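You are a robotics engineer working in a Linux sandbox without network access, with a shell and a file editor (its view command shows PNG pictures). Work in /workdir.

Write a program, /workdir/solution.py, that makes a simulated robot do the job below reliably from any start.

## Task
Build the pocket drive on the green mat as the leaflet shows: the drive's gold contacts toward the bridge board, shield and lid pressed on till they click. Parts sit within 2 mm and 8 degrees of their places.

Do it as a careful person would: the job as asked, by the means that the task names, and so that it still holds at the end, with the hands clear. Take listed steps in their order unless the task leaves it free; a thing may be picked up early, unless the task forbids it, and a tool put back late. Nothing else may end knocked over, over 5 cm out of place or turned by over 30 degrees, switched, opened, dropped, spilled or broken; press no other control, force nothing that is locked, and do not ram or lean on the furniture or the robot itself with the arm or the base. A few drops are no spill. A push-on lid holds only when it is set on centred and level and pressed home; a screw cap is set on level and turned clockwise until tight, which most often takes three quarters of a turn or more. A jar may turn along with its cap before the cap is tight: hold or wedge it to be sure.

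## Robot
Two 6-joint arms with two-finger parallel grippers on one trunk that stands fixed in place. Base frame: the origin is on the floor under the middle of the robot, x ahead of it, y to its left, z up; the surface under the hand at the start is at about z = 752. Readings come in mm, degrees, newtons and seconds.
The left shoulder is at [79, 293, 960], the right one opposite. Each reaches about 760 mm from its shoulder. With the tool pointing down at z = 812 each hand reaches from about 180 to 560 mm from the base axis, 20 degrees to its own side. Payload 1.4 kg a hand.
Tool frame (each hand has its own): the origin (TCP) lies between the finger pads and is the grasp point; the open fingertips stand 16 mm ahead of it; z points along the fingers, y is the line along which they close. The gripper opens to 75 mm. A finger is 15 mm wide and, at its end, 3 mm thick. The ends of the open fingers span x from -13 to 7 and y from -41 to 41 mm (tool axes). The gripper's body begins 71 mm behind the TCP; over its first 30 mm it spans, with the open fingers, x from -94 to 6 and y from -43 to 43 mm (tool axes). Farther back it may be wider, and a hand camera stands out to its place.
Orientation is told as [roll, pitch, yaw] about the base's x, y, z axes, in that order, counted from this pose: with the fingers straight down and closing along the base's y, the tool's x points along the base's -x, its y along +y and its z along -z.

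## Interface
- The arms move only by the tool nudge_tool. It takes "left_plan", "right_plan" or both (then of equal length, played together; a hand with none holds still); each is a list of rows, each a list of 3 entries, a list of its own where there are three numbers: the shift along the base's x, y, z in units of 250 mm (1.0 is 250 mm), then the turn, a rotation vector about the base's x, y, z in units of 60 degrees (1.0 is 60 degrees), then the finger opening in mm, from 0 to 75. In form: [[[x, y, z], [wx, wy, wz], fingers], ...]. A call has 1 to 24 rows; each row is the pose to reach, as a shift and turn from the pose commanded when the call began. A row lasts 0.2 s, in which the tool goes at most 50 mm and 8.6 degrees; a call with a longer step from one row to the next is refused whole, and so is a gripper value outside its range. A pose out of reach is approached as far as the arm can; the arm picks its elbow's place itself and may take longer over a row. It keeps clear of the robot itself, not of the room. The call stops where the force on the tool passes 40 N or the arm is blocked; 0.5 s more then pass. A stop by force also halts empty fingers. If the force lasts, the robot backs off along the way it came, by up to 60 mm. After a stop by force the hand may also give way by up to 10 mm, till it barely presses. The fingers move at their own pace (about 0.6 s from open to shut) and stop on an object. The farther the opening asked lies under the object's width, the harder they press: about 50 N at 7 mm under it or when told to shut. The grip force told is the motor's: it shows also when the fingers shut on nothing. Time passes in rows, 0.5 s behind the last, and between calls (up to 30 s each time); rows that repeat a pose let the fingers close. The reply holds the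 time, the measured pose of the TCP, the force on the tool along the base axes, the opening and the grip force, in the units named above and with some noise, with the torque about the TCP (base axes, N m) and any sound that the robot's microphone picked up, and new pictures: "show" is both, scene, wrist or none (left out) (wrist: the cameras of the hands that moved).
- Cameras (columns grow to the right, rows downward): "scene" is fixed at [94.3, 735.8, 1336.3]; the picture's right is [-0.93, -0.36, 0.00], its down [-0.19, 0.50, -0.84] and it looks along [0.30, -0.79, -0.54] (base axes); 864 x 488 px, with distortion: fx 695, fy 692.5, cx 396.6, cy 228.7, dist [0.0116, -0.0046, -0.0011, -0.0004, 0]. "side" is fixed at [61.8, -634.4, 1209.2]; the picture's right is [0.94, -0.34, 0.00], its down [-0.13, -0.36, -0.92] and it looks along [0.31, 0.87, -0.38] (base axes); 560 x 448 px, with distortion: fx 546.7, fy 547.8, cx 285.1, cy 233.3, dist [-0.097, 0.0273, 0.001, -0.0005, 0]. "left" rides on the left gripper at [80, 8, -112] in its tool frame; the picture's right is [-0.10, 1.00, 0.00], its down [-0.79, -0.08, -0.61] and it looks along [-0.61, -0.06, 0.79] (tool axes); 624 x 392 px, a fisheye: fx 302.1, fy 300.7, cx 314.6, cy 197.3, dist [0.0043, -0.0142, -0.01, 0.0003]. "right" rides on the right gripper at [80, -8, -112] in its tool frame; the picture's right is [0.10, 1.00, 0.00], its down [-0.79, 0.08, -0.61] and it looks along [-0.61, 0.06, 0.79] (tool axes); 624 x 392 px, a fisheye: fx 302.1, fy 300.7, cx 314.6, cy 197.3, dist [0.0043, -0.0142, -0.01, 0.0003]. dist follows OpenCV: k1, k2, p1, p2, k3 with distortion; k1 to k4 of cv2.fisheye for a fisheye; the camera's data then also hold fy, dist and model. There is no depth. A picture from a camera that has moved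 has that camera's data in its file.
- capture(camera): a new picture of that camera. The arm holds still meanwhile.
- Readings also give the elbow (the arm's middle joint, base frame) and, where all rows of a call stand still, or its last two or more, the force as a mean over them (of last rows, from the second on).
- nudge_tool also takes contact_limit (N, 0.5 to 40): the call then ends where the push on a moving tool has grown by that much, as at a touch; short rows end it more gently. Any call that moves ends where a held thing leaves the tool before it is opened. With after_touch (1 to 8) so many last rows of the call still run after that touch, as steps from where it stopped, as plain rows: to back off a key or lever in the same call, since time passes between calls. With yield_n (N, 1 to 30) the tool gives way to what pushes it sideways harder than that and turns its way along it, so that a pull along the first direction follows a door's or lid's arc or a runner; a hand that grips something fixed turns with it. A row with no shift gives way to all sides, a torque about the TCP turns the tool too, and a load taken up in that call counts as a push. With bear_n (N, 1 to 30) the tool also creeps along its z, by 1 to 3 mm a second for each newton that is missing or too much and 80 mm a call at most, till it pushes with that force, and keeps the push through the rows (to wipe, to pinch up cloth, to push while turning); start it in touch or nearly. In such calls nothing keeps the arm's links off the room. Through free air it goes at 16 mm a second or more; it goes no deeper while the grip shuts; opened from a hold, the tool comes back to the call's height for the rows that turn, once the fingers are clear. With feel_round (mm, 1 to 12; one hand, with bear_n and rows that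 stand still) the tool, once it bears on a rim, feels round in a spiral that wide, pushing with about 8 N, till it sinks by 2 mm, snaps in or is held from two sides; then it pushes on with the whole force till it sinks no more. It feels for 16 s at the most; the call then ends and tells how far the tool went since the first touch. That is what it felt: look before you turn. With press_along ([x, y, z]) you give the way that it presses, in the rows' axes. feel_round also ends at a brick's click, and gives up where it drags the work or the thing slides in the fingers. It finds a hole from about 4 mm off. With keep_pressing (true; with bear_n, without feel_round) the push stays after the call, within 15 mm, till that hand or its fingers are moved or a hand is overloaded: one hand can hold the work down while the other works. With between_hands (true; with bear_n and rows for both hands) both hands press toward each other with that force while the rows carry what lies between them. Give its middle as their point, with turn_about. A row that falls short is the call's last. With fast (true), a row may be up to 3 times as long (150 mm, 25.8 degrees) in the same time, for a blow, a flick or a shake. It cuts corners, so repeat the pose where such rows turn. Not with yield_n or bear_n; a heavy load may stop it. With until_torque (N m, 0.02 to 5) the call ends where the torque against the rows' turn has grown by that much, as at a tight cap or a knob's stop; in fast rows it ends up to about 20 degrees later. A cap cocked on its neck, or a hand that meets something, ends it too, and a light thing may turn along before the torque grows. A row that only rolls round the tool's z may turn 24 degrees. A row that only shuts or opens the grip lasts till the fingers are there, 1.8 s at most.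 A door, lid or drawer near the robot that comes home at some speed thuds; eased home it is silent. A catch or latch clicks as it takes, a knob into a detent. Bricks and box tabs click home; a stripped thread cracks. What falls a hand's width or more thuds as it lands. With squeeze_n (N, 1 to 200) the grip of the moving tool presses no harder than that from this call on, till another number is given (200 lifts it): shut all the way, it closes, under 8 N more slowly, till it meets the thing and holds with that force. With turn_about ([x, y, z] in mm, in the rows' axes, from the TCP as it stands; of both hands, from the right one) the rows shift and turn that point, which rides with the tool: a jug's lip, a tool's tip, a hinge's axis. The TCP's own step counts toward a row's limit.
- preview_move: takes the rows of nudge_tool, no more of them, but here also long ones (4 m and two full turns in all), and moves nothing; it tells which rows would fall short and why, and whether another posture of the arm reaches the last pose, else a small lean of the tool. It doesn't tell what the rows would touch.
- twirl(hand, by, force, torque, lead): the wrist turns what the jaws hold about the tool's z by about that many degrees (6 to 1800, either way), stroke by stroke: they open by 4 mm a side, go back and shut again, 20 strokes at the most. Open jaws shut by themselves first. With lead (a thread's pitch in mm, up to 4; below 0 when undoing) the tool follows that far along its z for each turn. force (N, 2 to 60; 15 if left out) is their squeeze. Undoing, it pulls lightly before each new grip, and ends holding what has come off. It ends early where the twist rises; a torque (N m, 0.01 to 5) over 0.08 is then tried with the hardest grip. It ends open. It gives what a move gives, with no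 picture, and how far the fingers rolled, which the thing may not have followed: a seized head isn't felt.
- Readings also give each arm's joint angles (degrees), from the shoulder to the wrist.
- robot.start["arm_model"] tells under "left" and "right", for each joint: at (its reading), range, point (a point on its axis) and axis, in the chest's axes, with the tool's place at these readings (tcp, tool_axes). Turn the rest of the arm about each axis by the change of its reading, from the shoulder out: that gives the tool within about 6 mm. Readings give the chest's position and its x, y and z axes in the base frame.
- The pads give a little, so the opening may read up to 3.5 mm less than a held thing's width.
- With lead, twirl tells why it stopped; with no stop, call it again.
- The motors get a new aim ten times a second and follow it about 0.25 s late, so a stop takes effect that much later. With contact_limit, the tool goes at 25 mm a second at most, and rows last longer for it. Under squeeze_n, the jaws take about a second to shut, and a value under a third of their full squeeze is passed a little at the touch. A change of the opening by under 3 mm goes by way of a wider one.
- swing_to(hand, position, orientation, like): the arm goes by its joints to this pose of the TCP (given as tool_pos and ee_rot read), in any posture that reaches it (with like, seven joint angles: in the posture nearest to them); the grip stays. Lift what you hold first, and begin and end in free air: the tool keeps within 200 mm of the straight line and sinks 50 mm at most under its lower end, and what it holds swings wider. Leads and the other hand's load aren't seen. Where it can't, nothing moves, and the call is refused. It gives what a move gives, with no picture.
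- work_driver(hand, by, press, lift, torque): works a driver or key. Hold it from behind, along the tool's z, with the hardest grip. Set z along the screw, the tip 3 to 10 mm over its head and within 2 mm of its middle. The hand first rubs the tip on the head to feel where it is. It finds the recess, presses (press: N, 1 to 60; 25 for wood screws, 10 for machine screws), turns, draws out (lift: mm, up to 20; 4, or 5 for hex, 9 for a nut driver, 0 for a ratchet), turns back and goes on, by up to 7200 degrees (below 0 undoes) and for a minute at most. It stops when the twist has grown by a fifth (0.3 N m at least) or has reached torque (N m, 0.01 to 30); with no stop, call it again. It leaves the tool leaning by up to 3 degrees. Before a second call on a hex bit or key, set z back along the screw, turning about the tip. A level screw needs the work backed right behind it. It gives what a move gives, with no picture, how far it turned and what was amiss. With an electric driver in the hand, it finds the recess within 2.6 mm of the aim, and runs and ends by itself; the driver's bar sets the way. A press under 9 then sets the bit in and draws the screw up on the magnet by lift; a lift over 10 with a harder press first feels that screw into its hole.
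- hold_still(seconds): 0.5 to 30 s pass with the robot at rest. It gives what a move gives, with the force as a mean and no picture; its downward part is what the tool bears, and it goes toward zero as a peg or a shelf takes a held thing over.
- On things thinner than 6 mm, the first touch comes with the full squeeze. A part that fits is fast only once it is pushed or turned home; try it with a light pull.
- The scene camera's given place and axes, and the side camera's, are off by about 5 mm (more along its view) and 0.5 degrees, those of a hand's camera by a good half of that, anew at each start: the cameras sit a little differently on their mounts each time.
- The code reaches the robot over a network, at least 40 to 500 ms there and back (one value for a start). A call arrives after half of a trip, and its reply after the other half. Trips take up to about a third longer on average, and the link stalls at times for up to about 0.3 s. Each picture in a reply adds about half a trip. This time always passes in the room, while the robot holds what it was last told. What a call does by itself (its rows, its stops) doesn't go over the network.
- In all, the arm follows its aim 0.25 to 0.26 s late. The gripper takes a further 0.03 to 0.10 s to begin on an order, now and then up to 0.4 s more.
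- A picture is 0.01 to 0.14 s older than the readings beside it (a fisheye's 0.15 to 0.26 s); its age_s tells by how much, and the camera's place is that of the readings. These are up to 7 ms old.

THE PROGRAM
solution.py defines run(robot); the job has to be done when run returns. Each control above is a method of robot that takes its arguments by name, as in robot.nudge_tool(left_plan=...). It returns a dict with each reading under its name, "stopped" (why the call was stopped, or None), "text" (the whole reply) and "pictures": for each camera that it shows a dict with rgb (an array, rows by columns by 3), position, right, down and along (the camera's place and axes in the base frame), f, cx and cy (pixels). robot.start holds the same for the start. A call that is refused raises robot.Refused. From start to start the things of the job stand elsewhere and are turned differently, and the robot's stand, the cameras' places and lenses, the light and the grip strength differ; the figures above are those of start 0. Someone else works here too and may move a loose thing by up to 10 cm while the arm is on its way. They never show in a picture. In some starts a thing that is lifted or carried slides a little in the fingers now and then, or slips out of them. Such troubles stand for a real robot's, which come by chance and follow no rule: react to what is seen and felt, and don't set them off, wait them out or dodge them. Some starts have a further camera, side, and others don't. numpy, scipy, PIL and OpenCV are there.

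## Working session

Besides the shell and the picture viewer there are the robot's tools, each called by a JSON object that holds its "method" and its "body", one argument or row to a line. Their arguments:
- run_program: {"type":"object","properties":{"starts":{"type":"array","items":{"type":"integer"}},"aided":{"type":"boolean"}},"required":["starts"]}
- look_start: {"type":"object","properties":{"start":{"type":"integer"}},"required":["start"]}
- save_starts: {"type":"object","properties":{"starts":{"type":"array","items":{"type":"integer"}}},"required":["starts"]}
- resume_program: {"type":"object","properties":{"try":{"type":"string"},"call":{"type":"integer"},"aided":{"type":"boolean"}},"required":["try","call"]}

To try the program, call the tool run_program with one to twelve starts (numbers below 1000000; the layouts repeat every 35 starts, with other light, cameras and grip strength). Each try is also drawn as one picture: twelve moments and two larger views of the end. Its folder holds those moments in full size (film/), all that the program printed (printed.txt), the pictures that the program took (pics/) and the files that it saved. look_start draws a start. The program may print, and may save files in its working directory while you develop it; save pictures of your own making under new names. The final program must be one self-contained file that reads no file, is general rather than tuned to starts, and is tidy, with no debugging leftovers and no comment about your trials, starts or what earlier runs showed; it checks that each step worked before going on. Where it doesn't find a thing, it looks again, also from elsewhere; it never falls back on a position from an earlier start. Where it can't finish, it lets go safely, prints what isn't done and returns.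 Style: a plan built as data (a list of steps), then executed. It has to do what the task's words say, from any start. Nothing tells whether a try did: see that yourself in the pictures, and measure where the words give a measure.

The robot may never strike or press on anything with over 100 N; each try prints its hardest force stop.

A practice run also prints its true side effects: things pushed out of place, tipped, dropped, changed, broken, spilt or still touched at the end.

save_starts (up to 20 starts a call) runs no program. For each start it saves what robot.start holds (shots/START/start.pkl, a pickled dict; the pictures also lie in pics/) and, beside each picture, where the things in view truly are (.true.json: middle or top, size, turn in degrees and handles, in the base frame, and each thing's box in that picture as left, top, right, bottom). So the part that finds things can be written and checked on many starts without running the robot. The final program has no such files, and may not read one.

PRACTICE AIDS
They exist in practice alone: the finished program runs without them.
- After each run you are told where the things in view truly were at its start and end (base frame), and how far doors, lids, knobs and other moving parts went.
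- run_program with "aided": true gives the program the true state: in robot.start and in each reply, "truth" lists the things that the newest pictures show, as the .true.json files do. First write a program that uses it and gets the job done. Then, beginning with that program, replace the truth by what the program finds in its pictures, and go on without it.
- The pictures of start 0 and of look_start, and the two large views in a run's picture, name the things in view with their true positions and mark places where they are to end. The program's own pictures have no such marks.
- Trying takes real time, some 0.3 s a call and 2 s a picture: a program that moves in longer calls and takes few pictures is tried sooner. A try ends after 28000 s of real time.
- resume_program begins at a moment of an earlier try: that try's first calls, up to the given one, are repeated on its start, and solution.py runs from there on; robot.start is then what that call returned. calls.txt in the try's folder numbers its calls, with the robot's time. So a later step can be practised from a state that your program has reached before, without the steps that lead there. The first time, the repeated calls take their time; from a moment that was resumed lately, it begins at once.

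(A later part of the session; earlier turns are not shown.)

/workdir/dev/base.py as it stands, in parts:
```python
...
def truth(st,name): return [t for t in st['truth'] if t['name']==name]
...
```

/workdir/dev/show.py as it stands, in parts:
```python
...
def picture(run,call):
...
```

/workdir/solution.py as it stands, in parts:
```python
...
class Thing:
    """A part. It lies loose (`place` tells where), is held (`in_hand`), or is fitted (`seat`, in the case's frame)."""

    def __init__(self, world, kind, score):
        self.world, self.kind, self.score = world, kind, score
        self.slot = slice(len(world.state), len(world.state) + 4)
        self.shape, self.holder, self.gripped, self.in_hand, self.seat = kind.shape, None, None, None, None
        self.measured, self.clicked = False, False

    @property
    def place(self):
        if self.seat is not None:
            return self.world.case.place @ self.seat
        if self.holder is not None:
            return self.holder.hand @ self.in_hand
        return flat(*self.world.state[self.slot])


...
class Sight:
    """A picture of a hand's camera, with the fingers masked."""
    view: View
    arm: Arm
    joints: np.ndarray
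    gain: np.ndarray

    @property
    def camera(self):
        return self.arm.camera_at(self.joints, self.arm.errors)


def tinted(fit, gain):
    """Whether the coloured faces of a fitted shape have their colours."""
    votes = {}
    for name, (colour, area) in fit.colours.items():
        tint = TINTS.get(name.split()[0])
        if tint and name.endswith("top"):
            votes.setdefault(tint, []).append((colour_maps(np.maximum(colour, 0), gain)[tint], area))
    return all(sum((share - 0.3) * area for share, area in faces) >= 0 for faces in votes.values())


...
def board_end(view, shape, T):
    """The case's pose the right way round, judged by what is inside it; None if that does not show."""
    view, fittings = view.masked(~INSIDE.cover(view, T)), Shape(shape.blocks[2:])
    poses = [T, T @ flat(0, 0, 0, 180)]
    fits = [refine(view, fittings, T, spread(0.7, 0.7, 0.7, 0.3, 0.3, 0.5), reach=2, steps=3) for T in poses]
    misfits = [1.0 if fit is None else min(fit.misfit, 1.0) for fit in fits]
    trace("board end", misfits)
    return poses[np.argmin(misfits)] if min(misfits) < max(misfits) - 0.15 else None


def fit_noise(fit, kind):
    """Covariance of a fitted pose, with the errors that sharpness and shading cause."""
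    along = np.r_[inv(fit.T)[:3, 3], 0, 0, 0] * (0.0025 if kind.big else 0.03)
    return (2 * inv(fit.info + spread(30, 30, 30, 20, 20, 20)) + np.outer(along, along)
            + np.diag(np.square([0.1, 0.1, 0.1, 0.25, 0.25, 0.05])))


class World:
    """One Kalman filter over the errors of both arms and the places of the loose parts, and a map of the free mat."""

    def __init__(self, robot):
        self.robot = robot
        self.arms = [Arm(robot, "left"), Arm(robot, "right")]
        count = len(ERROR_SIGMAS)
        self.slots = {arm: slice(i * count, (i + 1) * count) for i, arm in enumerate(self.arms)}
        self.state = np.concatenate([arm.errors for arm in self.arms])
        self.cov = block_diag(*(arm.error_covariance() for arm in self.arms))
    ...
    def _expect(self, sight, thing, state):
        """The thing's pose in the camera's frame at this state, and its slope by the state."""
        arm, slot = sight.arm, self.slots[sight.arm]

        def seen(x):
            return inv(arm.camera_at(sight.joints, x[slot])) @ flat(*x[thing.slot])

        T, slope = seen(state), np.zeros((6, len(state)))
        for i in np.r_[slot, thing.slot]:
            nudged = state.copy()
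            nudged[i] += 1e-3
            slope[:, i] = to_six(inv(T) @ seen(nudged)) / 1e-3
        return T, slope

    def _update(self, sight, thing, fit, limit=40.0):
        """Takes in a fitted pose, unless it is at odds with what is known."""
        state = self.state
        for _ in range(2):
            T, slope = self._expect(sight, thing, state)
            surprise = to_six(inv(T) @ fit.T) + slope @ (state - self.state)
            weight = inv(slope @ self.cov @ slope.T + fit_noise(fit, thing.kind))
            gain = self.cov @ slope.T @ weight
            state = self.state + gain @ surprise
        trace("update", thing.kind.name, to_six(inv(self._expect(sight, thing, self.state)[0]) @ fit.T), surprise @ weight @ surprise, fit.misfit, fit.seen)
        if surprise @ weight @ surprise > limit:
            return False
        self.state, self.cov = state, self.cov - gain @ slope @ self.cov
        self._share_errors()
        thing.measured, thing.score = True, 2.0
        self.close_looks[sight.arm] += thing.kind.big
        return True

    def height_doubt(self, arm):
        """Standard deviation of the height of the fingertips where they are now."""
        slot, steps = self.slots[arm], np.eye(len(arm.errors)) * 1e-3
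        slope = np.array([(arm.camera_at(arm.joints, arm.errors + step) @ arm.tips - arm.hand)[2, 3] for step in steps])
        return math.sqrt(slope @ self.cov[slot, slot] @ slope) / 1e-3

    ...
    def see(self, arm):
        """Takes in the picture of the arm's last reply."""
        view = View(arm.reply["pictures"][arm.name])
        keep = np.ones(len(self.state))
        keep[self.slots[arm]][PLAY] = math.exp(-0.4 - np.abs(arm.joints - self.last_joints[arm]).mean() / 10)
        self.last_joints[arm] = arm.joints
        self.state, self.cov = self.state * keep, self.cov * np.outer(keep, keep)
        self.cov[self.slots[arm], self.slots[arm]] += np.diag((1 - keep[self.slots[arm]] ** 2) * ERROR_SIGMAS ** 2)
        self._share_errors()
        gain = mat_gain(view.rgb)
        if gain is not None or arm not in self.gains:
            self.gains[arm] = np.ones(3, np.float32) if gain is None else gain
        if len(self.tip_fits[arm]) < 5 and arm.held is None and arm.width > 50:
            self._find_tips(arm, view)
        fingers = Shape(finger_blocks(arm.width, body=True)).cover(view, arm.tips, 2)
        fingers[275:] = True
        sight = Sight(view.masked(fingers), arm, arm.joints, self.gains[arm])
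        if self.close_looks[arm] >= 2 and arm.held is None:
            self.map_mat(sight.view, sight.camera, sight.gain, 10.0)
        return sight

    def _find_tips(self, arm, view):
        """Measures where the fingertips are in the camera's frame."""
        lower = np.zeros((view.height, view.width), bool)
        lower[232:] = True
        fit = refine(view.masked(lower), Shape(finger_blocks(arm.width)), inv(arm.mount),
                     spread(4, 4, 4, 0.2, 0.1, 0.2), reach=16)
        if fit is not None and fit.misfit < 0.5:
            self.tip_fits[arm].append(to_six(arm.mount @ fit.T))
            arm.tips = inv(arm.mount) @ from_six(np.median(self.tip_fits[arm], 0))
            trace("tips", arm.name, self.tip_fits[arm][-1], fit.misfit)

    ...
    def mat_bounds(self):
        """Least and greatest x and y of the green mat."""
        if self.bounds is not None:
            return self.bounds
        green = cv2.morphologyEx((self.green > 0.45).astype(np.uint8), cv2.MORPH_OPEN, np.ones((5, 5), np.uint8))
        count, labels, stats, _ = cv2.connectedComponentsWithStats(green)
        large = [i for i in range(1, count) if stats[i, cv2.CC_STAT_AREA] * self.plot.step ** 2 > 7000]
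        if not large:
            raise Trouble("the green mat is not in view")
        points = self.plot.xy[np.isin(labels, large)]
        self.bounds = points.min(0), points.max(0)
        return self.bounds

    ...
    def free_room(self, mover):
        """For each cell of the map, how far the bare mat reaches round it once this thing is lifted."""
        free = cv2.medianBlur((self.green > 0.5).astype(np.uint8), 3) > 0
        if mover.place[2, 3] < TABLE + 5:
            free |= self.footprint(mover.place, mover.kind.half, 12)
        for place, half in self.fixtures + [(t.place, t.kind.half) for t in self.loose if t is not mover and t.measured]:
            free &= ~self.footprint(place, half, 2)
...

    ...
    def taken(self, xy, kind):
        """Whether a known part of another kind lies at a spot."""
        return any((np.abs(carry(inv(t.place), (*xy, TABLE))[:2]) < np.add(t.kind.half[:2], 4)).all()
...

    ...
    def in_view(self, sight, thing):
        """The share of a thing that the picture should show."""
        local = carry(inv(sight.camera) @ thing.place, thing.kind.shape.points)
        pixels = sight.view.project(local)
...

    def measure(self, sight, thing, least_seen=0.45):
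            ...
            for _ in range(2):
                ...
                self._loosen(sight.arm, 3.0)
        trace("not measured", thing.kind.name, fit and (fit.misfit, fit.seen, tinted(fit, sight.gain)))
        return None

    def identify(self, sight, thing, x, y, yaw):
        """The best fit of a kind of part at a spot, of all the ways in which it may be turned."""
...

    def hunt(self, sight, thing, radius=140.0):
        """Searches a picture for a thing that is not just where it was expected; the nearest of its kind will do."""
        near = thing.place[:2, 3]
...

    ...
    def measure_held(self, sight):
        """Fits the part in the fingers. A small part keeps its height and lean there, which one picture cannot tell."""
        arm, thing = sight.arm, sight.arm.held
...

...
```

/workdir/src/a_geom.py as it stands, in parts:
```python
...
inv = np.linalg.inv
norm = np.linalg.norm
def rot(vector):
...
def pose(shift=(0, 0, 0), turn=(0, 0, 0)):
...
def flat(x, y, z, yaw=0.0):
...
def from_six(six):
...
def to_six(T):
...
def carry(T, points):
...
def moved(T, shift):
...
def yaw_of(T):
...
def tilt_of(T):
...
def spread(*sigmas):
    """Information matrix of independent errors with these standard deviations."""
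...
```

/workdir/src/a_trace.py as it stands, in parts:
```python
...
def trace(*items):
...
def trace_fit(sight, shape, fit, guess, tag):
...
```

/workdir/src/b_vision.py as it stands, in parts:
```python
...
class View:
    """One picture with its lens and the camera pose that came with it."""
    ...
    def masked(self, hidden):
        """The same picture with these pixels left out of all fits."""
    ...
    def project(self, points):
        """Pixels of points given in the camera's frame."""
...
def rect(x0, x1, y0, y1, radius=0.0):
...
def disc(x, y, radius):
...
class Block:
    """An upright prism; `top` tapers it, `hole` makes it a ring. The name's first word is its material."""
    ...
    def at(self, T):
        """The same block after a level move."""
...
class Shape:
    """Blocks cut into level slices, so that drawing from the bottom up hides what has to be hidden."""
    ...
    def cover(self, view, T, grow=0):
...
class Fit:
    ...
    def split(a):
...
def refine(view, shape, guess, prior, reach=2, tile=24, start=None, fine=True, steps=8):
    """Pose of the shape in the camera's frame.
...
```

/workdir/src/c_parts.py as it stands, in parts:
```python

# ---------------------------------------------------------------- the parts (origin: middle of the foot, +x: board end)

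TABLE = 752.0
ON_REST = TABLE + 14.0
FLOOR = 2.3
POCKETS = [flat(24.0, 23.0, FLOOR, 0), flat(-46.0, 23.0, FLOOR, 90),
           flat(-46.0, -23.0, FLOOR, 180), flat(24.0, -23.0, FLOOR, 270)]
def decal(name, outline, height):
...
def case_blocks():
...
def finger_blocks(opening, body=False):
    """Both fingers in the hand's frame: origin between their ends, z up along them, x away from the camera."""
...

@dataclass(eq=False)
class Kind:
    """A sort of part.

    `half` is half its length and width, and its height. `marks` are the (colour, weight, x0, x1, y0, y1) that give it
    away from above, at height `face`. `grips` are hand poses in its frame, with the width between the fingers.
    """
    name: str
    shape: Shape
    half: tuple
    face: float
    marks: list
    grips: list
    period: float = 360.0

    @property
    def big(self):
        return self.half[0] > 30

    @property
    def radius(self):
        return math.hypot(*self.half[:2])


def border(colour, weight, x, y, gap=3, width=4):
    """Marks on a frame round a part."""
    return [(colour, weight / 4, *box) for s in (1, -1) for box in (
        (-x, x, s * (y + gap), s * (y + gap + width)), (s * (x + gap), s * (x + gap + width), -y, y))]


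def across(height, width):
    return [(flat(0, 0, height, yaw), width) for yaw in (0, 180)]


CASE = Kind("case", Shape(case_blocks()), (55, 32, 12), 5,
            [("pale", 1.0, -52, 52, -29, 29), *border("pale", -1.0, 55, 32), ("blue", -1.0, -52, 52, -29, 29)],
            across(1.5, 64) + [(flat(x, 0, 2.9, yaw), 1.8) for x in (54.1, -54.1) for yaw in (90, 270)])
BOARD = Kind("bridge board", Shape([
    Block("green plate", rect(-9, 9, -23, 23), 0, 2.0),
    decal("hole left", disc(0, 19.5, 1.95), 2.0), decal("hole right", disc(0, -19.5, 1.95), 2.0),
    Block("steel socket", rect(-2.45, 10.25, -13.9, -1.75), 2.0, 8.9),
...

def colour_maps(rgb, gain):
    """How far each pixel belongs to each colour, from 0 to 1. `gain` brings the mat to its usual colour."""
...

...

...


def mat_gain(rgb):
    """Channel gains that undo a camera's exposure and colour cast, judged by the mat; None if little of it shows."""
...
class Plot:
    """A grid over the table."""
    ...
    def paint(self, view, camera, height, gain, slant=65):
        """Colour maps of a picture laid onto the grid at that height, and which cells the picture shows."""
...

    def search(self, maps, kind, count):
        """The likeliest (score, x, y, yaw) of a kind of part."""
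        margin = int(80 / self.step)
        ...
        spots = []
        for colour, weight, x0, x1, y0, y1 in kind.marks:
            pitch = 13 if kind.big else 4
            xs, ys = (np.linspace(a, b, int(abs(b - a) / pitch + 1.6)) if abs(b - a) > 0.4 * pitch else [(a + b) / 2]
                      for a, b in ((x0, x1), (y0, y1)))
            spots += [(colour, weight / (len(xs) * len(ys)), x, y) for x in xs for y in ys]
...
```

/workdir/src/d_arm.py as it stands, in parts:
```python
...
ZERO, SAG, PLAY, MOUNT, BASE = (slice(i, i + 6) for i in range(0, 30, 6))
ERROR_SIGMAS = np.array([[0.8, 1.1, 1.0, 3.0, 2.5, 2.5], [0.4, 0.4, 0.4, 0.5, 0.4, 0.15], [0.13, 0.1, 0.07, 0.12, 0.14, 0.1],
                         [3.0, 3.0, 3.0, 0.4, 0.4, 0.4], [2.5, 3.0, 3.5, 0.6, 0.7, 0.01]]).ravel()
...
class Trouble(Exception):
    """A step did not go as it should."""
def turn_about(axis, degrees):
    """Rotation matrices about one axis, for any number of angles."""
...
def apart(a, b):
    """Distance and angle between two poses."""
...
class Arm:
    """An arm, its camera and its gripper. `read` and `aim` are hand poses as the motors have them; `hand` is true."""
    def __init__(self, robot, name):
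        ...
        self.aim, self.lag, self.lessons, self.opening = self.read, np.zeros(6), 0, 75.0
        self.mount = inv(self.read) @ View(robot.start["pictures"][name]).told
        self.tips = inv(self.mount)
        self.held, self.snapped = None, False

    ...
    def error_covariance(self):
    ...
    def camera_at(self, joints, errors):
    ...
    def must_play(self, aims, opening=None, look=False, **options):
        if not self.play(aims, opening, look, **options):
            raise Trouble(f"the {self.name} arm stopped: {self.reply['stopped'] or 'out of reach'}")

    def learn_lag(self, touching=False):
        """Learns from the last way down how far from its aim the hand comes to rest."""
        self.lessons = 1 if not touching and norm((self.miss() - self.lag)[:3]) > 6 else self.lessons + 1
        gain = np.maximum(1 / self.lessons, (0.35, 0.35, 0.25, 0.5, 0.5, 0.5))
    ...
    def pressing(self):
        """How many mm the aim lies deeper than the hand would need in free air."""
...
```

```bash
cd /workdir && cp -r src src_v1 && python - <<'E'
s=open('src/c_parts.py').read()
a=s.index('@dataclass(eq=False)\nclass Kind'); b=s.index('def colour_maps')
new='''@dataclass
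class Hold:
    """A hand pose in a part's frame and the width between the fingers there.

    Only a `firm` hold serves for fitting. The hand may lean by `pitch`, and its fingertips may then sink by `sink`.
    """
    pose: np.ndarray
    width: float
    cost: float = 0.0
    firm: bool = True
    pitch: float = 40.0
    sink: float = 0.0


@dataclass(eq=False)
class Kind:
    """A sort of part, or one of the wrong ways in which such a part may lie (`sort` is that part, `up` its top side).

    `half` is half its length and width, and its height. `marks` are the (colour, weight, x0, x1, y0, y1) that give it
    away from above, at height `face`. `misfit` is the most that a fit of its shape may leave unexplained.
    """
    name: str
    shape: Shape
    half: tuple
    face: float
    marks: list
    holds: list
    misfit: float = 0.48
    period: int = 360
    sort: "Kind" = None
    up: tuple = (0, 0, 1)

    def __post_init__(self):
        self.sort = self.sort or self

    @property
    def big(self):
        return self.half[0] > 30

    @property
    def radius(self):
        return math.hypot(*self.half[:2])


def border(colour, weight, x, y, gap=3, width=4):
    """Marks on a frame round a part."""
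    return [(colour, weight / 4, *box) for s in (1, -1) for box in (
        (-x, x, s * (y + gap), s * (y + gap + width)), (s * (x + gap), s * (x + gap + width), -y, y))]


def across(height, width):
    return [Hold(flat(0, 0, height, yaw), width) for yaw in (0, 180)]


def loose_holds(half, toward):
    """Holds across a small part, off its middle toward the walls that the fingers have to meet."""
    x, y = 3.5 * np.asarray(toward[:2])
    return [Hold(flat(x * (yaw % 180 == 0), y * (yaw % 180 != 0), half[2] / 2 - 1, yaw), 2 * half[yaw % 180 == 0],
                 cost=2.0, firm=False, sink=max(0.0, half[2] / 2 - 3.5)) for yaw in (0, 90, 180, 270)]


def lying(kind, blocks, turn, toward=(0, 0, 0)):
    """The part made of these blocks, tipped over by a rotation of quarter turns."""
    R = rot(turn).round()
    boxes = [np.sort(np.array([(*b.outline.min(0), b.z0), (*b.outline.max(0), b.z1)]) @ R.T, 0) for b in blocks]
    low, high = np.min(boxes, (0, 1)), np.max(boxes, (0, 1))
    boxes = np.array(boxes) - (*(low + high)[:2] / 2, low[2])
    shape = Shape([Block(b.name, rect(*box[:, 0], *box[:, 1]), *box[:, 2]) for b, box in zip(blocks, boxes)])
    half = tuple((high - low) / (2, 2, 1))
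    return Kind(kind.name, shape, half, kind.face, kind.marks, loose_holds(half, R @ toward), kind.misfit,
                sort=kind, up=tuple(R[:, 2]))


CASE = Kind("case", Shape(case_blocks()), (55, 32, 12), 5,
            [("pale", 1.0, -52, 52, -29, 29), *border("pale", -1.0, 55, 32), ("blue", -1.0, -52, 52, -29, 29)],
            across(1.5, 64) + [Hold(flat(x, 0, 2.9, yaw), 1.8, cost=12.0) for x in (54.1, -54.1) for yaw in (90, 270)])
BOARD = Kind("bridge board", Shape([
    Block("green plate", rect(-9, 9, -23, 23), 0, 2.0),
    Block("steel socket", rect(-2.45, 10.25, -13.9, -1.75), 2.0, 8.9),
    Block("black chip", rect(-5.8, 5.5, 2.7, 13.6), 2.0, 4.0),
    Block("cream strip", rect(-9.15, -7.05, -13.1, 12.95), 2.0, 3.4),
    decal("hole left", disc(0, 19.5, 1.95), 2.0), decal("hole right", disc(0, -19.5, 1.95), 2.0)]), (10, 23, 8.9), 4,
    [("green", 0.2, -8, 8, 16, 22), ("green", 0.2, -8, 8, -22, -17), ("pale", 0.4, 0, 8, -12, -4),
     ("dark", 0.2, -3, 3, 5, 11), ("pale", 0.2, -9, -7, -12, 12), *border("pale", -2.0, 10, 23, 5)],
    [Hold(flat(3.9, -7.8, 4.8 if yaw % 180 else 5.4, yaw), 12.7 if yaw % 180 else 12.15) for yaw in (0, 90, 180, 270)])
SHIELD = Kind("chip shield", Shape([Block("brass can", rect(-7.1, 7.1, -7.1, 7.1, 1.4), 0, 6.4)]), (7.1, 7.1, 6.4), 5,
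              [("warm", 1.0, -5, 5, -5, 5), *border("warm", -3.0, 7, 7, 6)],
              [Hold(flat(0, 0, 2.6, yaw), 14.2) for yaw in (0, 90, 180, 270)], misfit=0.56, period=90)
BUMPER = Kind("bumper", Shape([
    Block("rubber floor", rect(-6.5, 6.5, -6.5, 6.5), 0, 2.8),
    Block("rubber wall", rect(4.45, 6.5, -6.5, 6.5), 2.8, 11.8),
    Block("rubber wall", rect(-6.5, 4.45, 4.45, 6.5), 2.8, 11.8)]), (6.5, 6.5, 11.8), 5,
    [("blue", 1.0, -4, 4, -4, 4), *border("blue", -3.0, 7, 7, 9)],
    [Hold(flat(x, y, 6.6, yaw), 2.05, cost, pitch=8) for x, y, yaw, cost in (
        (5.5, -3.8, 270, 0.0), (-3.8, 5.5, 180, 0.0), (5.5, -7.8, 90, 1.2), (-7.8, 5.5, 0, 1.2))]
    + loose_holds((6.5, 6.5, 11.8), (1, 1)), misfit=0.56)
DRIVE = Kind("drive", Shape([
    Block("steel body", rect(-39, 39, -26.85, 26.85, 1.6), 0, 7.9),
    decal("paper label", rect(-35.4, 17.9, -24, 24), 7.9), decal("blue band", rect(17.9, 27.1, -24, 24), 7.9),
    decal("gold contacts", rect(33.8, 38.9, -18.75, 18.75), 7.9)]), (39, 27, 7.9), 7.9,
    [("pale", 0.5, -33, 15, -22, 22), ("blue", 0.5, 20, 25, -22, 22), ("warm", 0.25, 35, 38, -17, 17),
     ("blue", -1.0, -33, 15, -22, 22), *border("pale", -0.3, 39, 27)],
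    across(2.8, 53.7))
LID = Kind("lid", Shape([
    Block("dark shell", rect(-55, 55, -31.8, 31.8, 2.8), 0, 11.8, top=rect(-54.7, 54.7, -31.5, 31.5, 2.8)),
    decal("orange stripe", rect(41.75, 50.85, -28, 28), 11.8)]), (55, 32, 11.8), 11.8,
    [("dark", 0.5, -52, 38, -29, 29), ("warm", 0.6, 44, 49, -26, 26), ("warm", -1.0, -52, 38, -29, 29),
     *border("dark", -0.2, 55, 32, 8)],
    across(4.0, 63.6))

ROUND_STRIPE = flat(92.6, 0, 0, 180)
INSIDE = Shape([decal("floor", rect(-50, 50, -27, 27), FLOOR)])
HOLLOW_CAN = [Block("brass roof", rect(-7.1, 7.1, -7.1, 7.1), 5.6, 6.4)] + [
    Block("brass wall", rect(-7.1, 7.1, 6.3, 7.1), 0, 5.6).at(flat(0, 0, 0, yaw)) for yaw in (0, 90, 180, 270)]

# The ways in which a part that fell may come to lie.
LIES = {CASE: [CASE], DRIVE: [DRIVE], LID: [LID],
        BOARD: [BOARD] + [lying(BOARD, BOARD.shape.blocks[:4], (0, angle, 0)) for angle in (90, 180)],
        SHIELD: [SHIELD] + [lying(SHIELD, HOLLOW_CAN, (0, angle, 0)) for angle in (90, 180)],
        BUMPER: [BUMPER] + [lying(BUMPER, BUMPER.shape.blocks, turn, (1, 1, -1))
                            for turn in ((0, 90, 0), (-90, 0, 0), (0, -90, 0), (90, 0, 0), (0, 180, 0))]}

# Where each sort of part may sit in the case, and how far above its seat it first meets what guides it.
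SEATS = {BOARD: [flat(42.35, 0, 4.2)], SHIELD: [flat(42.2, 8.15, 6.2, yaw) for yaw in (0, 90, 180, 270)],
         BUMPER: POCKETS, DRIVE: [flat(-11.0, 0, 5.1)], LID: [flat(0, 0, 5.9)]}
ENTRY = {BOARD: 4.4, SHIELD: 2.0, BUMPER: 1.9, DRIVE: 9.0, LID: 8.0}
COUNTS = {CASE: 1, LID: 1, DRIVE: 1, BOARD: 1, SHIELD: 1, BUMPER: 4}
# The black board on which the bridge board, shield and drive come: its place in the bridge board's frame, its half size.
TRAY = (flat(0, 20, TABLE - ON_REST), (52, 95, 4))
ON_TRAY = {DRIVE: flat(0, 70, 0), BOARD: flat(0, 0, 0), SHIELD: flat(0, -50, 0)}

TINTS = {"rubber": "blue", "blue": "blue", "brass": "warm", "orange": "warm", "green": "green", "dark": "plain",
         "steel": "plain"}
LOOKALIKES = {BUMPER: ("rubber", "blue"), SHIELD: ("brass", "gold", "orange")}


'''
s=s[:a]+new+s[b:]
s=s.replace('''    def search(self, maps, kind, count):
        """The likeliest (score, x, y, yaw) of a kind of part."""''','''    def search(self, maps, kind, count, alone=True):
        """The likeliest (score, x, y, yaw) of a kind of part; unless it lies `alone`, pale things may be next to it."""''')
s=s.replace('''        for colour, weight, x0, x1, y0, y1 in kind.marks:
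''','''        for colour, weight, x0, x1, y0, y1 in kind.marks:
            if not alone and kind is not CASE and colour == "pale" and weight < 0:
                continue
''')
open('src/c_parts.py','w').write(s)

s=open('src/d_arm.py').read()
s=s.replace('''            raise Trouble(f"the {self.name} arm stopped: {self.reply['stopped'] or 'out of reach'}")
''','''            raise Trouble(f"the {self.name} arm stopped: {self.reply['stopped'] or 'out of reach'}")
        if self.held is not None and self.opening == 0 and abs(self.width - self.held_width) > 1.2:
            raise Trouble(f"the {self.held.kind.name} slipped in the fingers")
''')
s=s.replace("self.held, self.snapped = None, False","self.held, self.held_width, self.snapped = None, 0.0, False")
s=s.replace('''        self.lessons = 1 if not touching''','''        if touching and self.pressing() > 5.0:
            return
        self.lessons = 1 if not touching''')
s+='''
    def ease_open(self, opening):
        """Stops pressing before the fingers open, so that the hand does not sink when they do."""
        eased = moved(self.aim, (0, 0, np.clip(self.pressing() + 0.5, 0.0, 25.0)))
        self.play([eased] * 4, [self.opening] * 3 + [opening])
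'''
open('src/d_arm.py','w').write(s)
E
cat > src/e_world.py <<'E'


# ---------------------------------------------------------------- what is known of the table

def from_state(numbers):
    """The pose of a part from its x, y, z, lean about x and y, and yaw."""
    return pose(numbers[:3], rot((*numbers[3:5], 0)) @ turn_about(2, numbers[5]))


def to_state(T):
    return np.r_[T[:3, 3], to_six(T @ flat(0, 0, 0, -yaw_of(T)))[3:5], yaw_of(T)]


def block_boxes(block):
    """(pose of the foot, half size and height) of the box round a block; a ring gives four."""
    low, high = block.outline.min(0), block.outline.max(0)
    corners = [(low, high)]
    if block.hole is not None:
        (x0, y0), (x1, y1) = block.hole.min(0), block.hole.max(0)
        corners = [(low, (x0, high[1])), (low, (high[0], y0)), ((x1, low[1]), high), ((low[0], y1), high)]
    return [(flat(*np.add(a, b) / 2, 0), (*np.subtract(b, a) / 2, block.z1)) for a, b in corners]


def hits(points, boxes, margin):
    """For each set of points, whether one lies in or under one of the boxes."""
    touched = np.zeros(points.shape[:-2], bool)
    for T, half in boxes:
        local = carry(inv(T), points)
        touched |= ((np.abs(local[..., :2]) < np.add(half[:2], margin)).all(-1) & (local[..., 2] < half[2] + margin)).any(-1)
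    return touched


class Thing:
    """A part. It lies loose (`place` tells where), is held (`in_hand`), or is fitted (`seat`, in the case's frame).

    It is `upset` from when it falls, goes missing or is found askew until it is seen to stand upright on its own.
    """

    def __init__(self, world, kind, score):
        self.world, self.kind, self.score = world, kind, score
        self.slot = slice(len(world.state), len(world.state) + 6)
        self.own_shape, self.riders, self.failed_holds = kind.shape, [], []
        self.holder = self.gripped = self.in_hand = self.seat = self.move = None
        self.measured = self.upset = self.checked = self.clicked = False

    @property
    def shape(self):
        return self.own_shape if self.kind is self.kind.sort else self.kind.shape

    @property
    def place(self):
        if self.seat is not None:
            return self.world.case.place @ self.seat
        if self.holder is not None:
            return self.holder.hand @ self.in_hand
        return from_state(self.world.state[self.slot])

    @property
    def middle(self):
        return carry(self.place, (0, 0, self.kind.half[2] / 2))

    def covers(self, point, margin):
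        return (np.abs(carry(inv(self.place), point)[:2]) < np.add(self.kind.half[:2], margin)).all()


@dataclass
class Sight:
    """A picture of a hand's camera, with the fingers masked."""
    view: View
    arm: Arm
    joints: np.ndarray
    gain: np.ndarray

    @property
    def camera(self):
        return self.arm.camera_at(self.joints, self.arm.errors)


def tinted(fit, gain):
    """Whether the coloured faces of a fitted shape have their colours."""
    votes = {}
    for name, (colour, area) in fit.colours.items():
        tint = TINTS.get(name.split()[0])
        if tint and name.endswith("top"):
            votes.setdefault(tint, []).append((colour_maps(np.maximum(colour, 0), gain)[tint], area))
    return all(sum((share - 0.3) * area for share, area in faces) >= -2 for faces in votes.values())


def believable(fit, kind, gain, least_seen=0.45, clutter=0.0):
    return (fit is not None and fit.misfit < kind.misfit + clutter and fit.seen > least_seen
            and (kind is CASE or tinted(fit, gain)))


def board_end(view, shape, T):
    """The case's pose the right way round, judged by what is inside it; None if that does not show."""
    view, fittings = view.masked(~INSIDE.cover(view, T)), Shape(shape.blocks[2:])
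    poses = [T, T @ flat(0, 0, 0, 180)]
    fits = [refine(view, fittings, T, spread(0.7, 0.7, 0.7, 0.3, 0.3, 0.5), reach=2, steps=3) for T in poses]
    misfits = [1.0 if fit is None else min(fit.misfit, 1.0) for fit in fits]
    trace("board end", misfits)
    return poses[np.argmin(misfits)] if min(misfits) < max(misfits) - 0.15 else None


def identify(view, kind, shape, guess, prior, yaws):
    """The best fit of a shape at a spot, of all the ways in which it may be turned."""
    guesses = [guess @ flat(0, 0, 0, yaw) for yaw in yaws] + [guess @ ROUND_STRIPE] * (kind is LID)
    fits = [refine(view, shape, T, prior, reach=16 if kind.big else 4, fine=False, steps=8 if kind.big else 3)
            for T in guesses]
    rough = sorted(((f, T) for f, T in zip(fits, guesses) if f is not None), key=lambda pair: pair[0].misfit)
    fits = [f for f in (refine(view, shape, T, prior, start=f.T) for f, T in rough[:4]) if f is not None]
    fit = min(fits, key=lambda f: -f.explained if kind is LID else f.misfit, default=None)
    if kind is CASE and fit is not None:
        T = board_end(view, shape, fit.T)
        return None if T is None else refine(view, shape, T, prior)
    return fit


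def fit_noise(fit, kind):
    """Covariance of a fitted pose, with the errors that sharpness and shading cause."""
    along = np.r_[inv(fit.T)[:3, 3], 0, 0, 0] * (0.0025 if kind.big else 0.03)
    return (2 * inv(fit.info + spread(30, 30, 30, 20, 20, 20)) + np.outer(along, along)
            + np.diag(np.square([0.1, 0.1, 0.1, 0.25, 0.25, 0.05])))


class Guess:
    """How a part may lie, pieced together from pictures taken from several sides."""

    def __init__(self, kind, shape, start, sigma, camera_sigma):
        self.kind, self.shape, self.start, self.misfits = kind, shape, start, []
        self.prior = spread(*[sigma] * 3, *[3 * sigma] * 3)
        self.info, self.pull = self.prior / 4, np.zeros(6)
        self.noise = np.diag([camera_sigma ** 2] * 3 + [0.0] * 3)

    @property
    def offset(self):
        return np.linalg.solve(self.info, self.pull)

    @property
    def place(self):
        return self.start @ from_six(self.offset)

    def add(self, view, gain, eye, clutter):
        """Takes in a picture. `eye` is the pose, as the camera has it, of the frame in which the part is placed."""
        fit = refine(view, self.shape, eye @ self.place, self.prior, reach=8 if self.prior[0, 0] < 0.2 else 4)
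        good = believable(fit, self.kind, gain, 0.4, clutter)
        self.misfits.append(fit.misfit if good else 1.0)
        trace("   view", self.kind.name, self.kind.up, fit and to_six(inv(eye @ self.start) @ fit.T), fit and fit.misfit, good)
        if good:
            weight = inv(fit_noise(fit, self.kind) + self.noise)
            self.info, self.pull = self.info + weight, self.pull + weight @ to_six(inv(eye @ self.start) @ fit.T)


class World:
    """One Kalman filter over the errors of both arms and the places of the loose parts, and a map of the free mat."""

    def __init__(self, robot):
        self.robot = robot
        self.arms = [Arm(robot, "left"), Arm(robot, "right")]
        count = len(ERROR_SIGMAS)
        self.slots = {arm: slice(i * count, (i + 1) * count) for i, arm in enumerate(self.arms)}
        self.state = np.concatenate([arm.errors for arm in self.arms])
        self.cov = block_diag(*(arm.error_covariance() for arm in self.arms))
        self.loose, self.fitted, self.fixtures = [], [], []
        self.active, self.bounds = None, None
        self.gains, self.last_joints = {}, {arm: arm.joints for arm in self.arms}
        self.tip_fits, self.close_looks = {arm: [] for arm in self.arms}, dict.fromkeys(self.arms, 0)
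        self.plot = Plot(100, 820, -460, 500, 4.0)
        self.green, self.weight = (np.zeros(self.plot.xy.shape[:2]) for _ in range(2))

    def known(self, sort=None):
        """The loose parts that were seen from close by."""
        return [t for t in self.loose if (t.measured or t.upset) and sort in (None, t.kind.sort)]

    def inside(self, sort):
        return [t for t in self.fitted if t.kind is sort]

    def missing(self, sort):
        return max(0, COUNTS[sort] - len(self.known(sort)) - len(self.inside(sort)))

    @property
    def case(self):
        return next(iter(self.known(CASE)), None)

    # -------- the filter

    def add(self, kind, place, score):
        thing = Thing(self, kind, score)
        self.state, self.cov = np.pad(self.state, (0, 6)), np.pad(self.cov, (0, 6))
        self.put(thing, place, 30, 30)
        self.loose.append(thing)
        return thing

    def put(self, thing, place, sigma, sigma_yaw, resting=True):
        """Forgets where a thing was and takes it to be about here, `resting` level at just this height or not."""
        self.state[thing.slot] = to_state(place)
        self.cov[thing.slot], self.cov[:, thing.slot] = 0, 0
        height, lean = (1.0, 3.0) if not resting else (0.1, 0.02) if place[2, 3] < TABLE + 1 else (0.3, 0.05)
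        self.cov[thing.slot, thing.slot] = np.diag(np.square([sigma, sigma, height, lean, lean, sigma_yaw]))

    def disturb(self, thing, sigma):
        self.cov[thing.slot, thing.slot] += np.diag([sigma, sigma, 0, 0, 0, sigma]) ** 2

    def _loosen(self, arm, factor):
        play = np.r_[self.slots[arm]][PLAY]
        self.cov[play, play] += np.square(factor * ERROR_SIGMAS[PLAY])

    def _share_errors(self):
        for arm, slot in self.slots.items():
            arm.errors = self.state[slot].copy()

    def _expect(self, sight, thing, state):
        """The thing's pose in the camera's frame at this state, and its slope by the state."""
        arm, slot = sight.arm, self.slots[sight.arm]

        def seen(x):
            return inv(arm.camera_at(sight.joints, x[slot])) @ from_state(x[thing.slot])

        T, slope = seen(state), np.zeros((6, len(state)))
        for i in np.r_[slot, thing.slot]:
            nudged = state.copy()
            nudged[i] += 1e-3
            slope[:, i] = to_six(inv(T) @ seen(nudged)) / 1e-3
        return T, slope

    def _update(self, sight, thing, fit, limit=40.0):
        """Takes in a fitted pose, unless it is at odds with what is known."""
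        state = self.state
        for _ in range(2):
            T, slope = self._expect(sight, thing, state)
            surprise = to_six(inv(T) @ fit.T) + slope @ (state - self.state)
            weight = inv(slope @ self.cov @ slope.T + fit_noise(fit, thing.kind))
            gain = self.cov @ slope.T @ weight
            state = self.state + gain @ surprise
        trace("update", thing.kind.name, to_six(inv(self._expect(sight, thing, self.state)[0]) @ fit.T), surprise @ weight @ surprise, fit.misfit, fit.seen)
        if surprise @ weight @ surprise > limit:
            return False
        self.state, self.cov = state, self.cov - gain @ slope @ self.cov
        self._share_errors()
        thing.measured, thing.score = True, 2.0
        self.close_looks[sight.arm] += thing.kind.big
        return True

    def height_doubt(self, arm):
        """Standard deviation of the height of the fingertips where they are now."""
        slot, steps = self.slots[arm], np.eye(len(arm.errors)) * 1e-3
        slope = np.array([(arm.camera_at(arm.joints, arm.errors + step) @ arm.tips - arm.hand)[2, 3] for step in steps])
        return math.sqrt(slope @ self.cov[slot, slot] @ slope) / 1e-3

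    # -------- the mat and what stands on it

    def map_mat(self, view, camera, gain, trust):
        maps, shown = self.plot.paint(view, camera, TABLE, gain, 58 if trust > 1 else 72)
        self.weight = np.where(shown, np.minimum(self.weight, 3) + trust, self.weight)
        self.green += shown * (maps["green"] - self.green) * trust / np.maximum(self.weight, trust)
        self.bounds = None

    def mat_bounds(self):
        """Least and greatest x and y of the green mat."""
        if self.bounds is not None:
            return self.bounds
        green = cv2.morphologyEx((self.green > 0.45).astype(np.uint8), cv2.MORPH_OPEN, np.ones((5, 5), np.uint8))
        count, labels, stats, _ = cv2.connectedComponentsWithStats(green)
        large = [i for i in range(1, count) if stats[i, cv2.CC_STAT_AREA] * self.plot.step ** 2 > 7000]
        if not large:
            raise Trouble("the green mat is not in view")
        points = self.plot.xy[np.isin(labels, large)]
        self.bounds = points.min(0), points.max(0)
        return self.bounds

    def footprint(self, place, half, margin=0.0):
        local = (self.plot.xy - place[:2, 3]) @ place[:2, :2]
        return (np.abs(local) < np.add(half[:2], margin)).all(-1)

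    def free_room(self, mover):
        """For each cell of the map, how far the bare mat reaches round it once this thing is lifted."""
        free = cv2.medianBlur((self.green > 0.5).astype(np.uint8), 3) > 0
        if mover.holder is None and mover.place[2, 3] < TABLE + 5:
            free |= self.footprint(mover.place, mover.kind.half, 12)
        for place, half in self.boxes(mover):
            free &= ~self.footprint(place, half, 2)
        return cv2.distanceTransform(np.pad(free, 1).astype(np.uint8), cv2.DIST_L2, 5)[1:-1, 1:-1] * self.plot.step

    def boxes(self, but=None, around=None):
        """Boxes round all that stands on the table. A case that reaches to the point `around` comes in detail."""
        boxes = list(self.fixtures)
        for thing in self.loose:
            if thing.measured and thing is not but and thing.holder is None:
                if thing.kind is CASE and around is not None and thing.covers(around, 25):
                    boxes += [(thing.place @ T, half) for block in thing.shape.blocks for T, half in block_boxes(block)]
                else:
                    boxes.append((thing.place, thing.kind.half))
        return boxes

    def level_at(self, point, but):
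        """Height of what a part would rest on at this point."""
        return max([TABLE] + [T[2, 3] + half[2] for T, half in self.boxes(but, point)
                              if (np.abs(carry(inv(T), point)[:2]) < half[:2]).all()])

    def taken(self, point, kind):
        """Whether a known part of another kind lies at a spot."""
        return any(t.covers(point, 4) for t in self.loose if t.measured and t.kind is not kind and t.holder is None)

    # -------- pictures

    def see(self, arm):
        """Takes in the picture of the arm's last reply."""
        view = View(arm.reply["pictures"][arm.name])
        keep = np.ones(len(self.state))
        keep[self.slots[arm]][PLAY] = math.exp(-0.4 - np.abs(arm.joints - self.last_joints[arm]).mean() / 10)
        self.last_joints[arm] = arm.joints
        self.state, self.cov = self.state * keep, self.cov * np.outer(keep, keep)
        self.cov[self.slots[arm], self.slots[arm]] += np.diag((1 - keep[self.slots[arm]] ** 2) * ERROR_SIGMAS ** 2)
        self._share_errors()
        gain = mat_gain(view.rgb)
        if gain is not None or arm not in self.gains:
            self.gains[arm] = np.ones(3, np.float32) if gain is None else gain
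        if len(self.tip_fits[arm]) < 5 and arm.held is None and arm.width > 50:
            self._find_tips(arm, view)
        fingers = Shape(finger_blocks(arm.width, body=True)).cover(view, arm.tips, 2)
        fingers[275:] = True
        sight = Sight(view.masked(fingers), arm, arm.joints, self.gains[arm])
        if self.close_looks[arm] >= 2 and arm.held is None:
            self.map_mat(sight.view, sight.camera, sight.gain, 10.0)
        return sight

    def _find_tips(self, arm, view):
        """Measures where the fingertips are in the camera's frame."""
        lower = np.zeros((view.height, view.width), bool)
        lower[232:] = True
        fit = refine(view.masked(lower), Shape(finger_blocks(arm.width)), inv(arm.mount),
                     spread(4, 4, 4, 0.2, 0.1, 0.2), reach=16)
        if fit is not None and fit.misfit < 0.5:
            self.tip_fits[arm].append(to_six(arm.mount @ fit.T))
            arm.tips = inv(arm.mount) @ from_six(np.median(self.tip_fits[arm], 0))
            trace("tips", arm.name, self.tip_fits[arm][-1], fit.misfit)

    def candidates(self, view, camera, gain, kind, level, near=None, radius=400.0, alone=True):
        """(score, pose) of what looks like this kind of part, standing at this level over the mat."""
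        low, high = self.mat_bounds()
        beyond = 14 if alone or kind is BOARD else 45
        low, high = low - beyond, high + beyond
        if near is not None:
            low, high = np.maximum(low, near - radius), np.minimum(high, near + radius)
        if (high - low).min() < 20:
            return []
        plot = Plot(low[0], high[0], low[1], high[1], 3.0 if kind.big else 2.0)
        maps, _ = plot.paint(view, camera, level + kind.face, gain, 72)
        found = [(score, flat(x, y, level, yaw))
                 for score, x, y, yaw in plot.search(maps, kind, 6 if kind is BUMPER else 3, alone)]
        return [(score, T) for score, T in found if (score > 0.42 and not self.taken(T[:3, 3], kind) if alone else score > 0.3)]

    def glance(self, view, camera, gain):
        """Notes what a far picture seems to show of the missing parts, to be checked from close by."""
        for kind in filter(self.missing, COUNTS):
            for score, place in self.candidates(view, camera, gain, kind, ON_REST if kind in ON_TRAY else TABLE):
                same = [t for t in self.loose if t.kind is kind and apart(t.place, place)[0] < 18 + 0.4 * kind.radius]
                if not same:
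                    self.add(kind, place, score)
                elif not same[0].measured:
                    same[0].score = min(1.9, max(same[0].score, score) + 0.1)

    @staticmethod
    def _without_held(sight):
        held = sight.arm.held
        return sight.view.masked(held.shape.cover(sight.view, sight.arm.tips @ held.in_hand, 3)) if held else sight.view

    def in_view(self, sight, thing):
        """The share of a thing that the picture should show."""
        local = carry(inv(sight.camera) @ thing.place, thing.kind.shape.points)
        pixels = sight.view.project(local)
        pixels = pixels[sight.view.inside(pixels, 6) & (local[:, 2] > 0)].astype(int)
        return (~self._without_held(sight).hidden[pixels[:, 1], pixels[:, 0]]).sum() / len(local)

    def measure(self, sight, thing, least_seen=0.45, insist=True):
        """Fits a thing about where it is expected, and takes the result in; to `insist`, even if it has shifted."""
        T, slope = self._expect(sight, thing, self.state)
        doubt = 2 * slope @ self.cov @ slope.T + np.diag([1.0, 1.0, 1.0, 0.5, 0.5, 1.0])
        reach = 2 * sight.view.focal[0] * math.sqrt(np.trace(doubt[:3, :3])) / norm(T[:3, 3])
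        fit = refine(self._without_held(sight), thing.shape, T, inv(doubt), reach=min(max(reach, 4), 16))
        trace_fit(sight, thing.shape, fit, T, 'measure ' + thing.kind.name)
        if believable(fit, thing.kind, sight.gain, least_seen, 0.2 * thing.upset):
            if self._update(sight, thing, fit):
                return True
            if insist:
                self.disturb(thing, 2.0)
                self._loosen(sight.arm, 3.0)
                return self._update(sight, thing, fit)
        trace("not measured", thing.kind.name, fit and (fit.misfit, fit.seen, tinted(fit, sight.gain)))
        return False

    def steady(self, sight, but=None):
        """Corrects the arm's errors by the large parts that show well and lie undisturbed."""
        for thing in self.known():
            covered = any(t.upset and t.kind.big and norm(t.middle - thing.middle) < 100 for t in self.loose)
            if (thing.kind.big and thing is not but and thing.holder is None and not covered
                    and norm(thing.middle - sight.camera[:3, 3]) < 320 and self.in_view(sight, thing) > 0.7):
                self.measure(sight, thing, insist=False)

    def hunt(self, sight, thing, radius=140.0):
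        """Searches a picture for a thing that is not just where it was expected; the nearest of its kind will do."""
        view, kind, before = self._without_held(sight), thing.kind, thing.place
        found = self.candidates(view, sight.camera, sight.gain, kind, before[2, 3], before[:2, 3], radius)
        twins = [t for t in self.known(kind) if t is not thing]
        lean = 0.7 if self.close_looks[sight.arm] >= 2 else 3.0
        yaws = {CASE: (0, 180), BUMPER: range(0, 360, 30), SHIELD: (0, 30, 60)}.get(kind, (0,))
        for _, guess in sorted(found, key=lambda c: apart(before, c[1])[0] - 60 * c[0]):
            if any(apart(t.place, guess)[0] < 12 for t in twins):
                continue
            fit = identify(view, kind, thing.shape, inv(sight.camera) @ guess, spread(8, 8, 3 * lean, lean, lean, 20), yaws)
            trace("identify", kind.name, guess[:2, 3], fit and (fit.misfit, fit.seen, tinted(fit, sight.gain)))
            if not believable(fit, kind, sight.gain):
                continue
            trace_fit(sight, thing.shape, fit, fit.T, 'hunt ' + thing.kind.name)
            place = sight.camera @ fit.T
            self.put(thing, flat(*place[:2, 3], guess[2, 3], yaw_of(place)), 30, 30)
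            if self._update(sight, thing, fit):
                return True
            self.put(thing, before, 30, 30)
        return False

    def spot(self, sight, thing, least_seen=0.45):
        """Measures a known thing, which may have been shifted on the mat. Tells whether it was found."""
        return self.measure(sight, thing, least_seen) or (thing.place[2, 3] < TABLE + 1 and self.hunt(sight, thing))

    def search(self, sight, thing):
        """Guesses at how an upset part lies, at the spot of a picture that looks most like it."""
        sort, view, eye, best = thing.kind.sort, sight.view, inv(sight.camera), []
        for other in self.loose + self.fitted:
            alike = [b for b in other.kind.shape.blocks if b.name.split()[0] in LOOKALIKES.get(sort, ())]
            if alike and other.measured:
                view = view.masked(Shape(alike).cover(view, eye @ other.place, 4))
        for _, guess in self.candidates(view, sight.camera, sight.gain, sort, TABLE, alone=False)[:3]:
            ray, level = sight.camera[:3, 3] - carry(guess, (0, 0, sort.face)), TABLE
            for _ in range(2):
                level = self.level_at(guess[:3, 3] + ray * (level - TABLE) / ray[2], thing)
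            guess, found = moved(guess, ray * (level - TABLE) / ray[2]), []
            for kind in LIES[sort]:
                shape = thing.own_shape if kind is sort else kind.shape
                yaws = (0, 180) if kind.big else range(0, kind.period, 30)
                fit = identify(sight.view, kind, shape, eye @ guess, spread(8, 8, 12 if kind.big else 3, 8, 8, 20), yaws)
                trace("search", kind.name, kind.up, guess[:3, 3], fit and (fit.misfit, fit.seen, tinted(fit, sight.gain)))
                if believable(fit, kind, sight.gain, 0.7, 0.25):
                    found.append((fit.misfit, Guess(kind, shape, sight.camera @ fit.T, 2.5, 0.6)))
            if found and (not best or min(m for m, _ in found) < min(m for m, _ in best)):
                best = found
        return [guess for _, guess in sorted(best, key=lambda pair: pair[0])]

    def adopt(self, thing, guess):
        """Takes a guess for the truth. The thing stays upset unless it stands upright on the mat or on its rest."""
        place, kind = guess.place, guess.kind
        middle = carry(place, (0, 0, kind.half[2] / 2))
        on_tray = kind in ON_TRAY and hits(np.array([[(*middle[:2], TABLE)]]), self.fixtures, 0.0)[0]
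        level = ON_REST if on_tray else self.level_at(middle, thing)
        resting = tilt_of(place) < (2.0 if kind.big else 7.0) and abs(place[2, 3] - level) < 3.5
        if resting or tilt_of(place) > 25:
            place = flat(*middle[:2], level if resting else middle[2] - kind.half[2] / 2, yaw_of(place))
        thing.kind, thing.measured = kind, True
        thing.upset = not (resting and kind is kind.sort and (on_tray or level == TABLE))
        self.put(thing, place, 2, 3, resting)

    def lose(self, thing):
        """Notes that a thing is no longer where or as it should be."""
        place = thing.place
        if thing.holder is not None:
            thing.holder.held = thing.holder = None
            place = flat(*place[:2, 3], TABLE, yaw_of(place))
        if thing.seat is not None:
            self.fitted.remove(thing)
            self.loose.append(thing)
            thing.seat = None
            self._furnish_case()
        thing.measured, thing.upset = False, True
        self.put(thing, place, 30, 30)

    # -------- parts in the hand and in the case

    def take(self, arm, thing, in_hand):
        if thing.holder is None and thing.place[2, 3] < TABLE + 1:
            self.green[self.footprint(thing.place, thing.kind.half, 10)] = 1.0
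        arm.held, arm.held_width, thing.holder, thing.in_hand, thing.gripped = thing, arm.width, arm, in_hand, in_hand

    def release(self, arm):
        thing, place = arm.held, arm.held.place
        arm.held = thing.holder = None
        self.put(thing, flat(*place[:2, 3], TABLE, yaw_of(place)), 3, 4)

    def measure_held(self, sight):
        """Fits the part in the fingers. A small part keeps its height and lean there, which one picture cannot tell."""
        arm, thing = sight.arm, sight.arm.held
        prior = spread(3, 0.5, 1.0, 1.0, 3, 1.5) if thing.kind.big else spread(3, 0.3, 0.005, 0.005, 0.005, 0.7)
        axes = np.kron(np.eye(2), flat(0, 0, 0, yaw_of(thing.gripped))[:3, :3])
        fit = refine(sight.view, thing.shape, arm.tips @ thing.gripped, axes.T @ prior @ axes, start=arm.tips @ thing.in_hand,
                     reach=8 if thing.kind.big else 4)
        trace_fit(sight, thing.shape, fit, arm.tips @ thing.gripped, 'held ' + thing.kind.name)
        return inv(arm.tips) @ fit.T if believable(fit, thing.kind, sight.gain, 0.15, 0.12) else None

    def without_neighbours(self, sight, thing):
        """The picture without the other fitted parts, as far as they stand beside this one."""
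        eye, others = inv(sight.camera), [t for t in self.fitted if t is not thing and t.kind is not SHIELD]
        hidden = np.any([t.shape.cover(sight.view, eye @ t.place, 1) for t in others] + [sight.view.hidden], 0)
        return sight.view.masked(hidden & ~thing.shape.cover(sight.view, eye @ thing.place, 2))

    def fit_in(self, thing, seat):
        if thing in self.loose:
            self.loose.remove(thing)
            self.fitted.append(thing)
        thing.seat = flat(*seat[:3, 3], yaw_of(seat))
        self._furnish_case()

    def fasten(self, thing, carrier):
        """Makes a part that has snapped onto another one a piece of it."""
        place = inv(carrier.seat) @ thing.seat
        carrier.own_shape = Shape(carrier.shape.blocks + [block.at(place) for block in thing.shape.blocks])
        carrier.riders = [(place, thing.kind.half)]
        self._furnish_case()

    def _furnish_case(self):
        parts = [t for t in self.fitted if not (t.kind is SHIELD and t.clicked)]
        self.case.own_shape = Shape(CASE.shape.blocks + [b.at(t.seat) for t in parts for b in t.shape.blocks])
E
```

```text
(no output)
```

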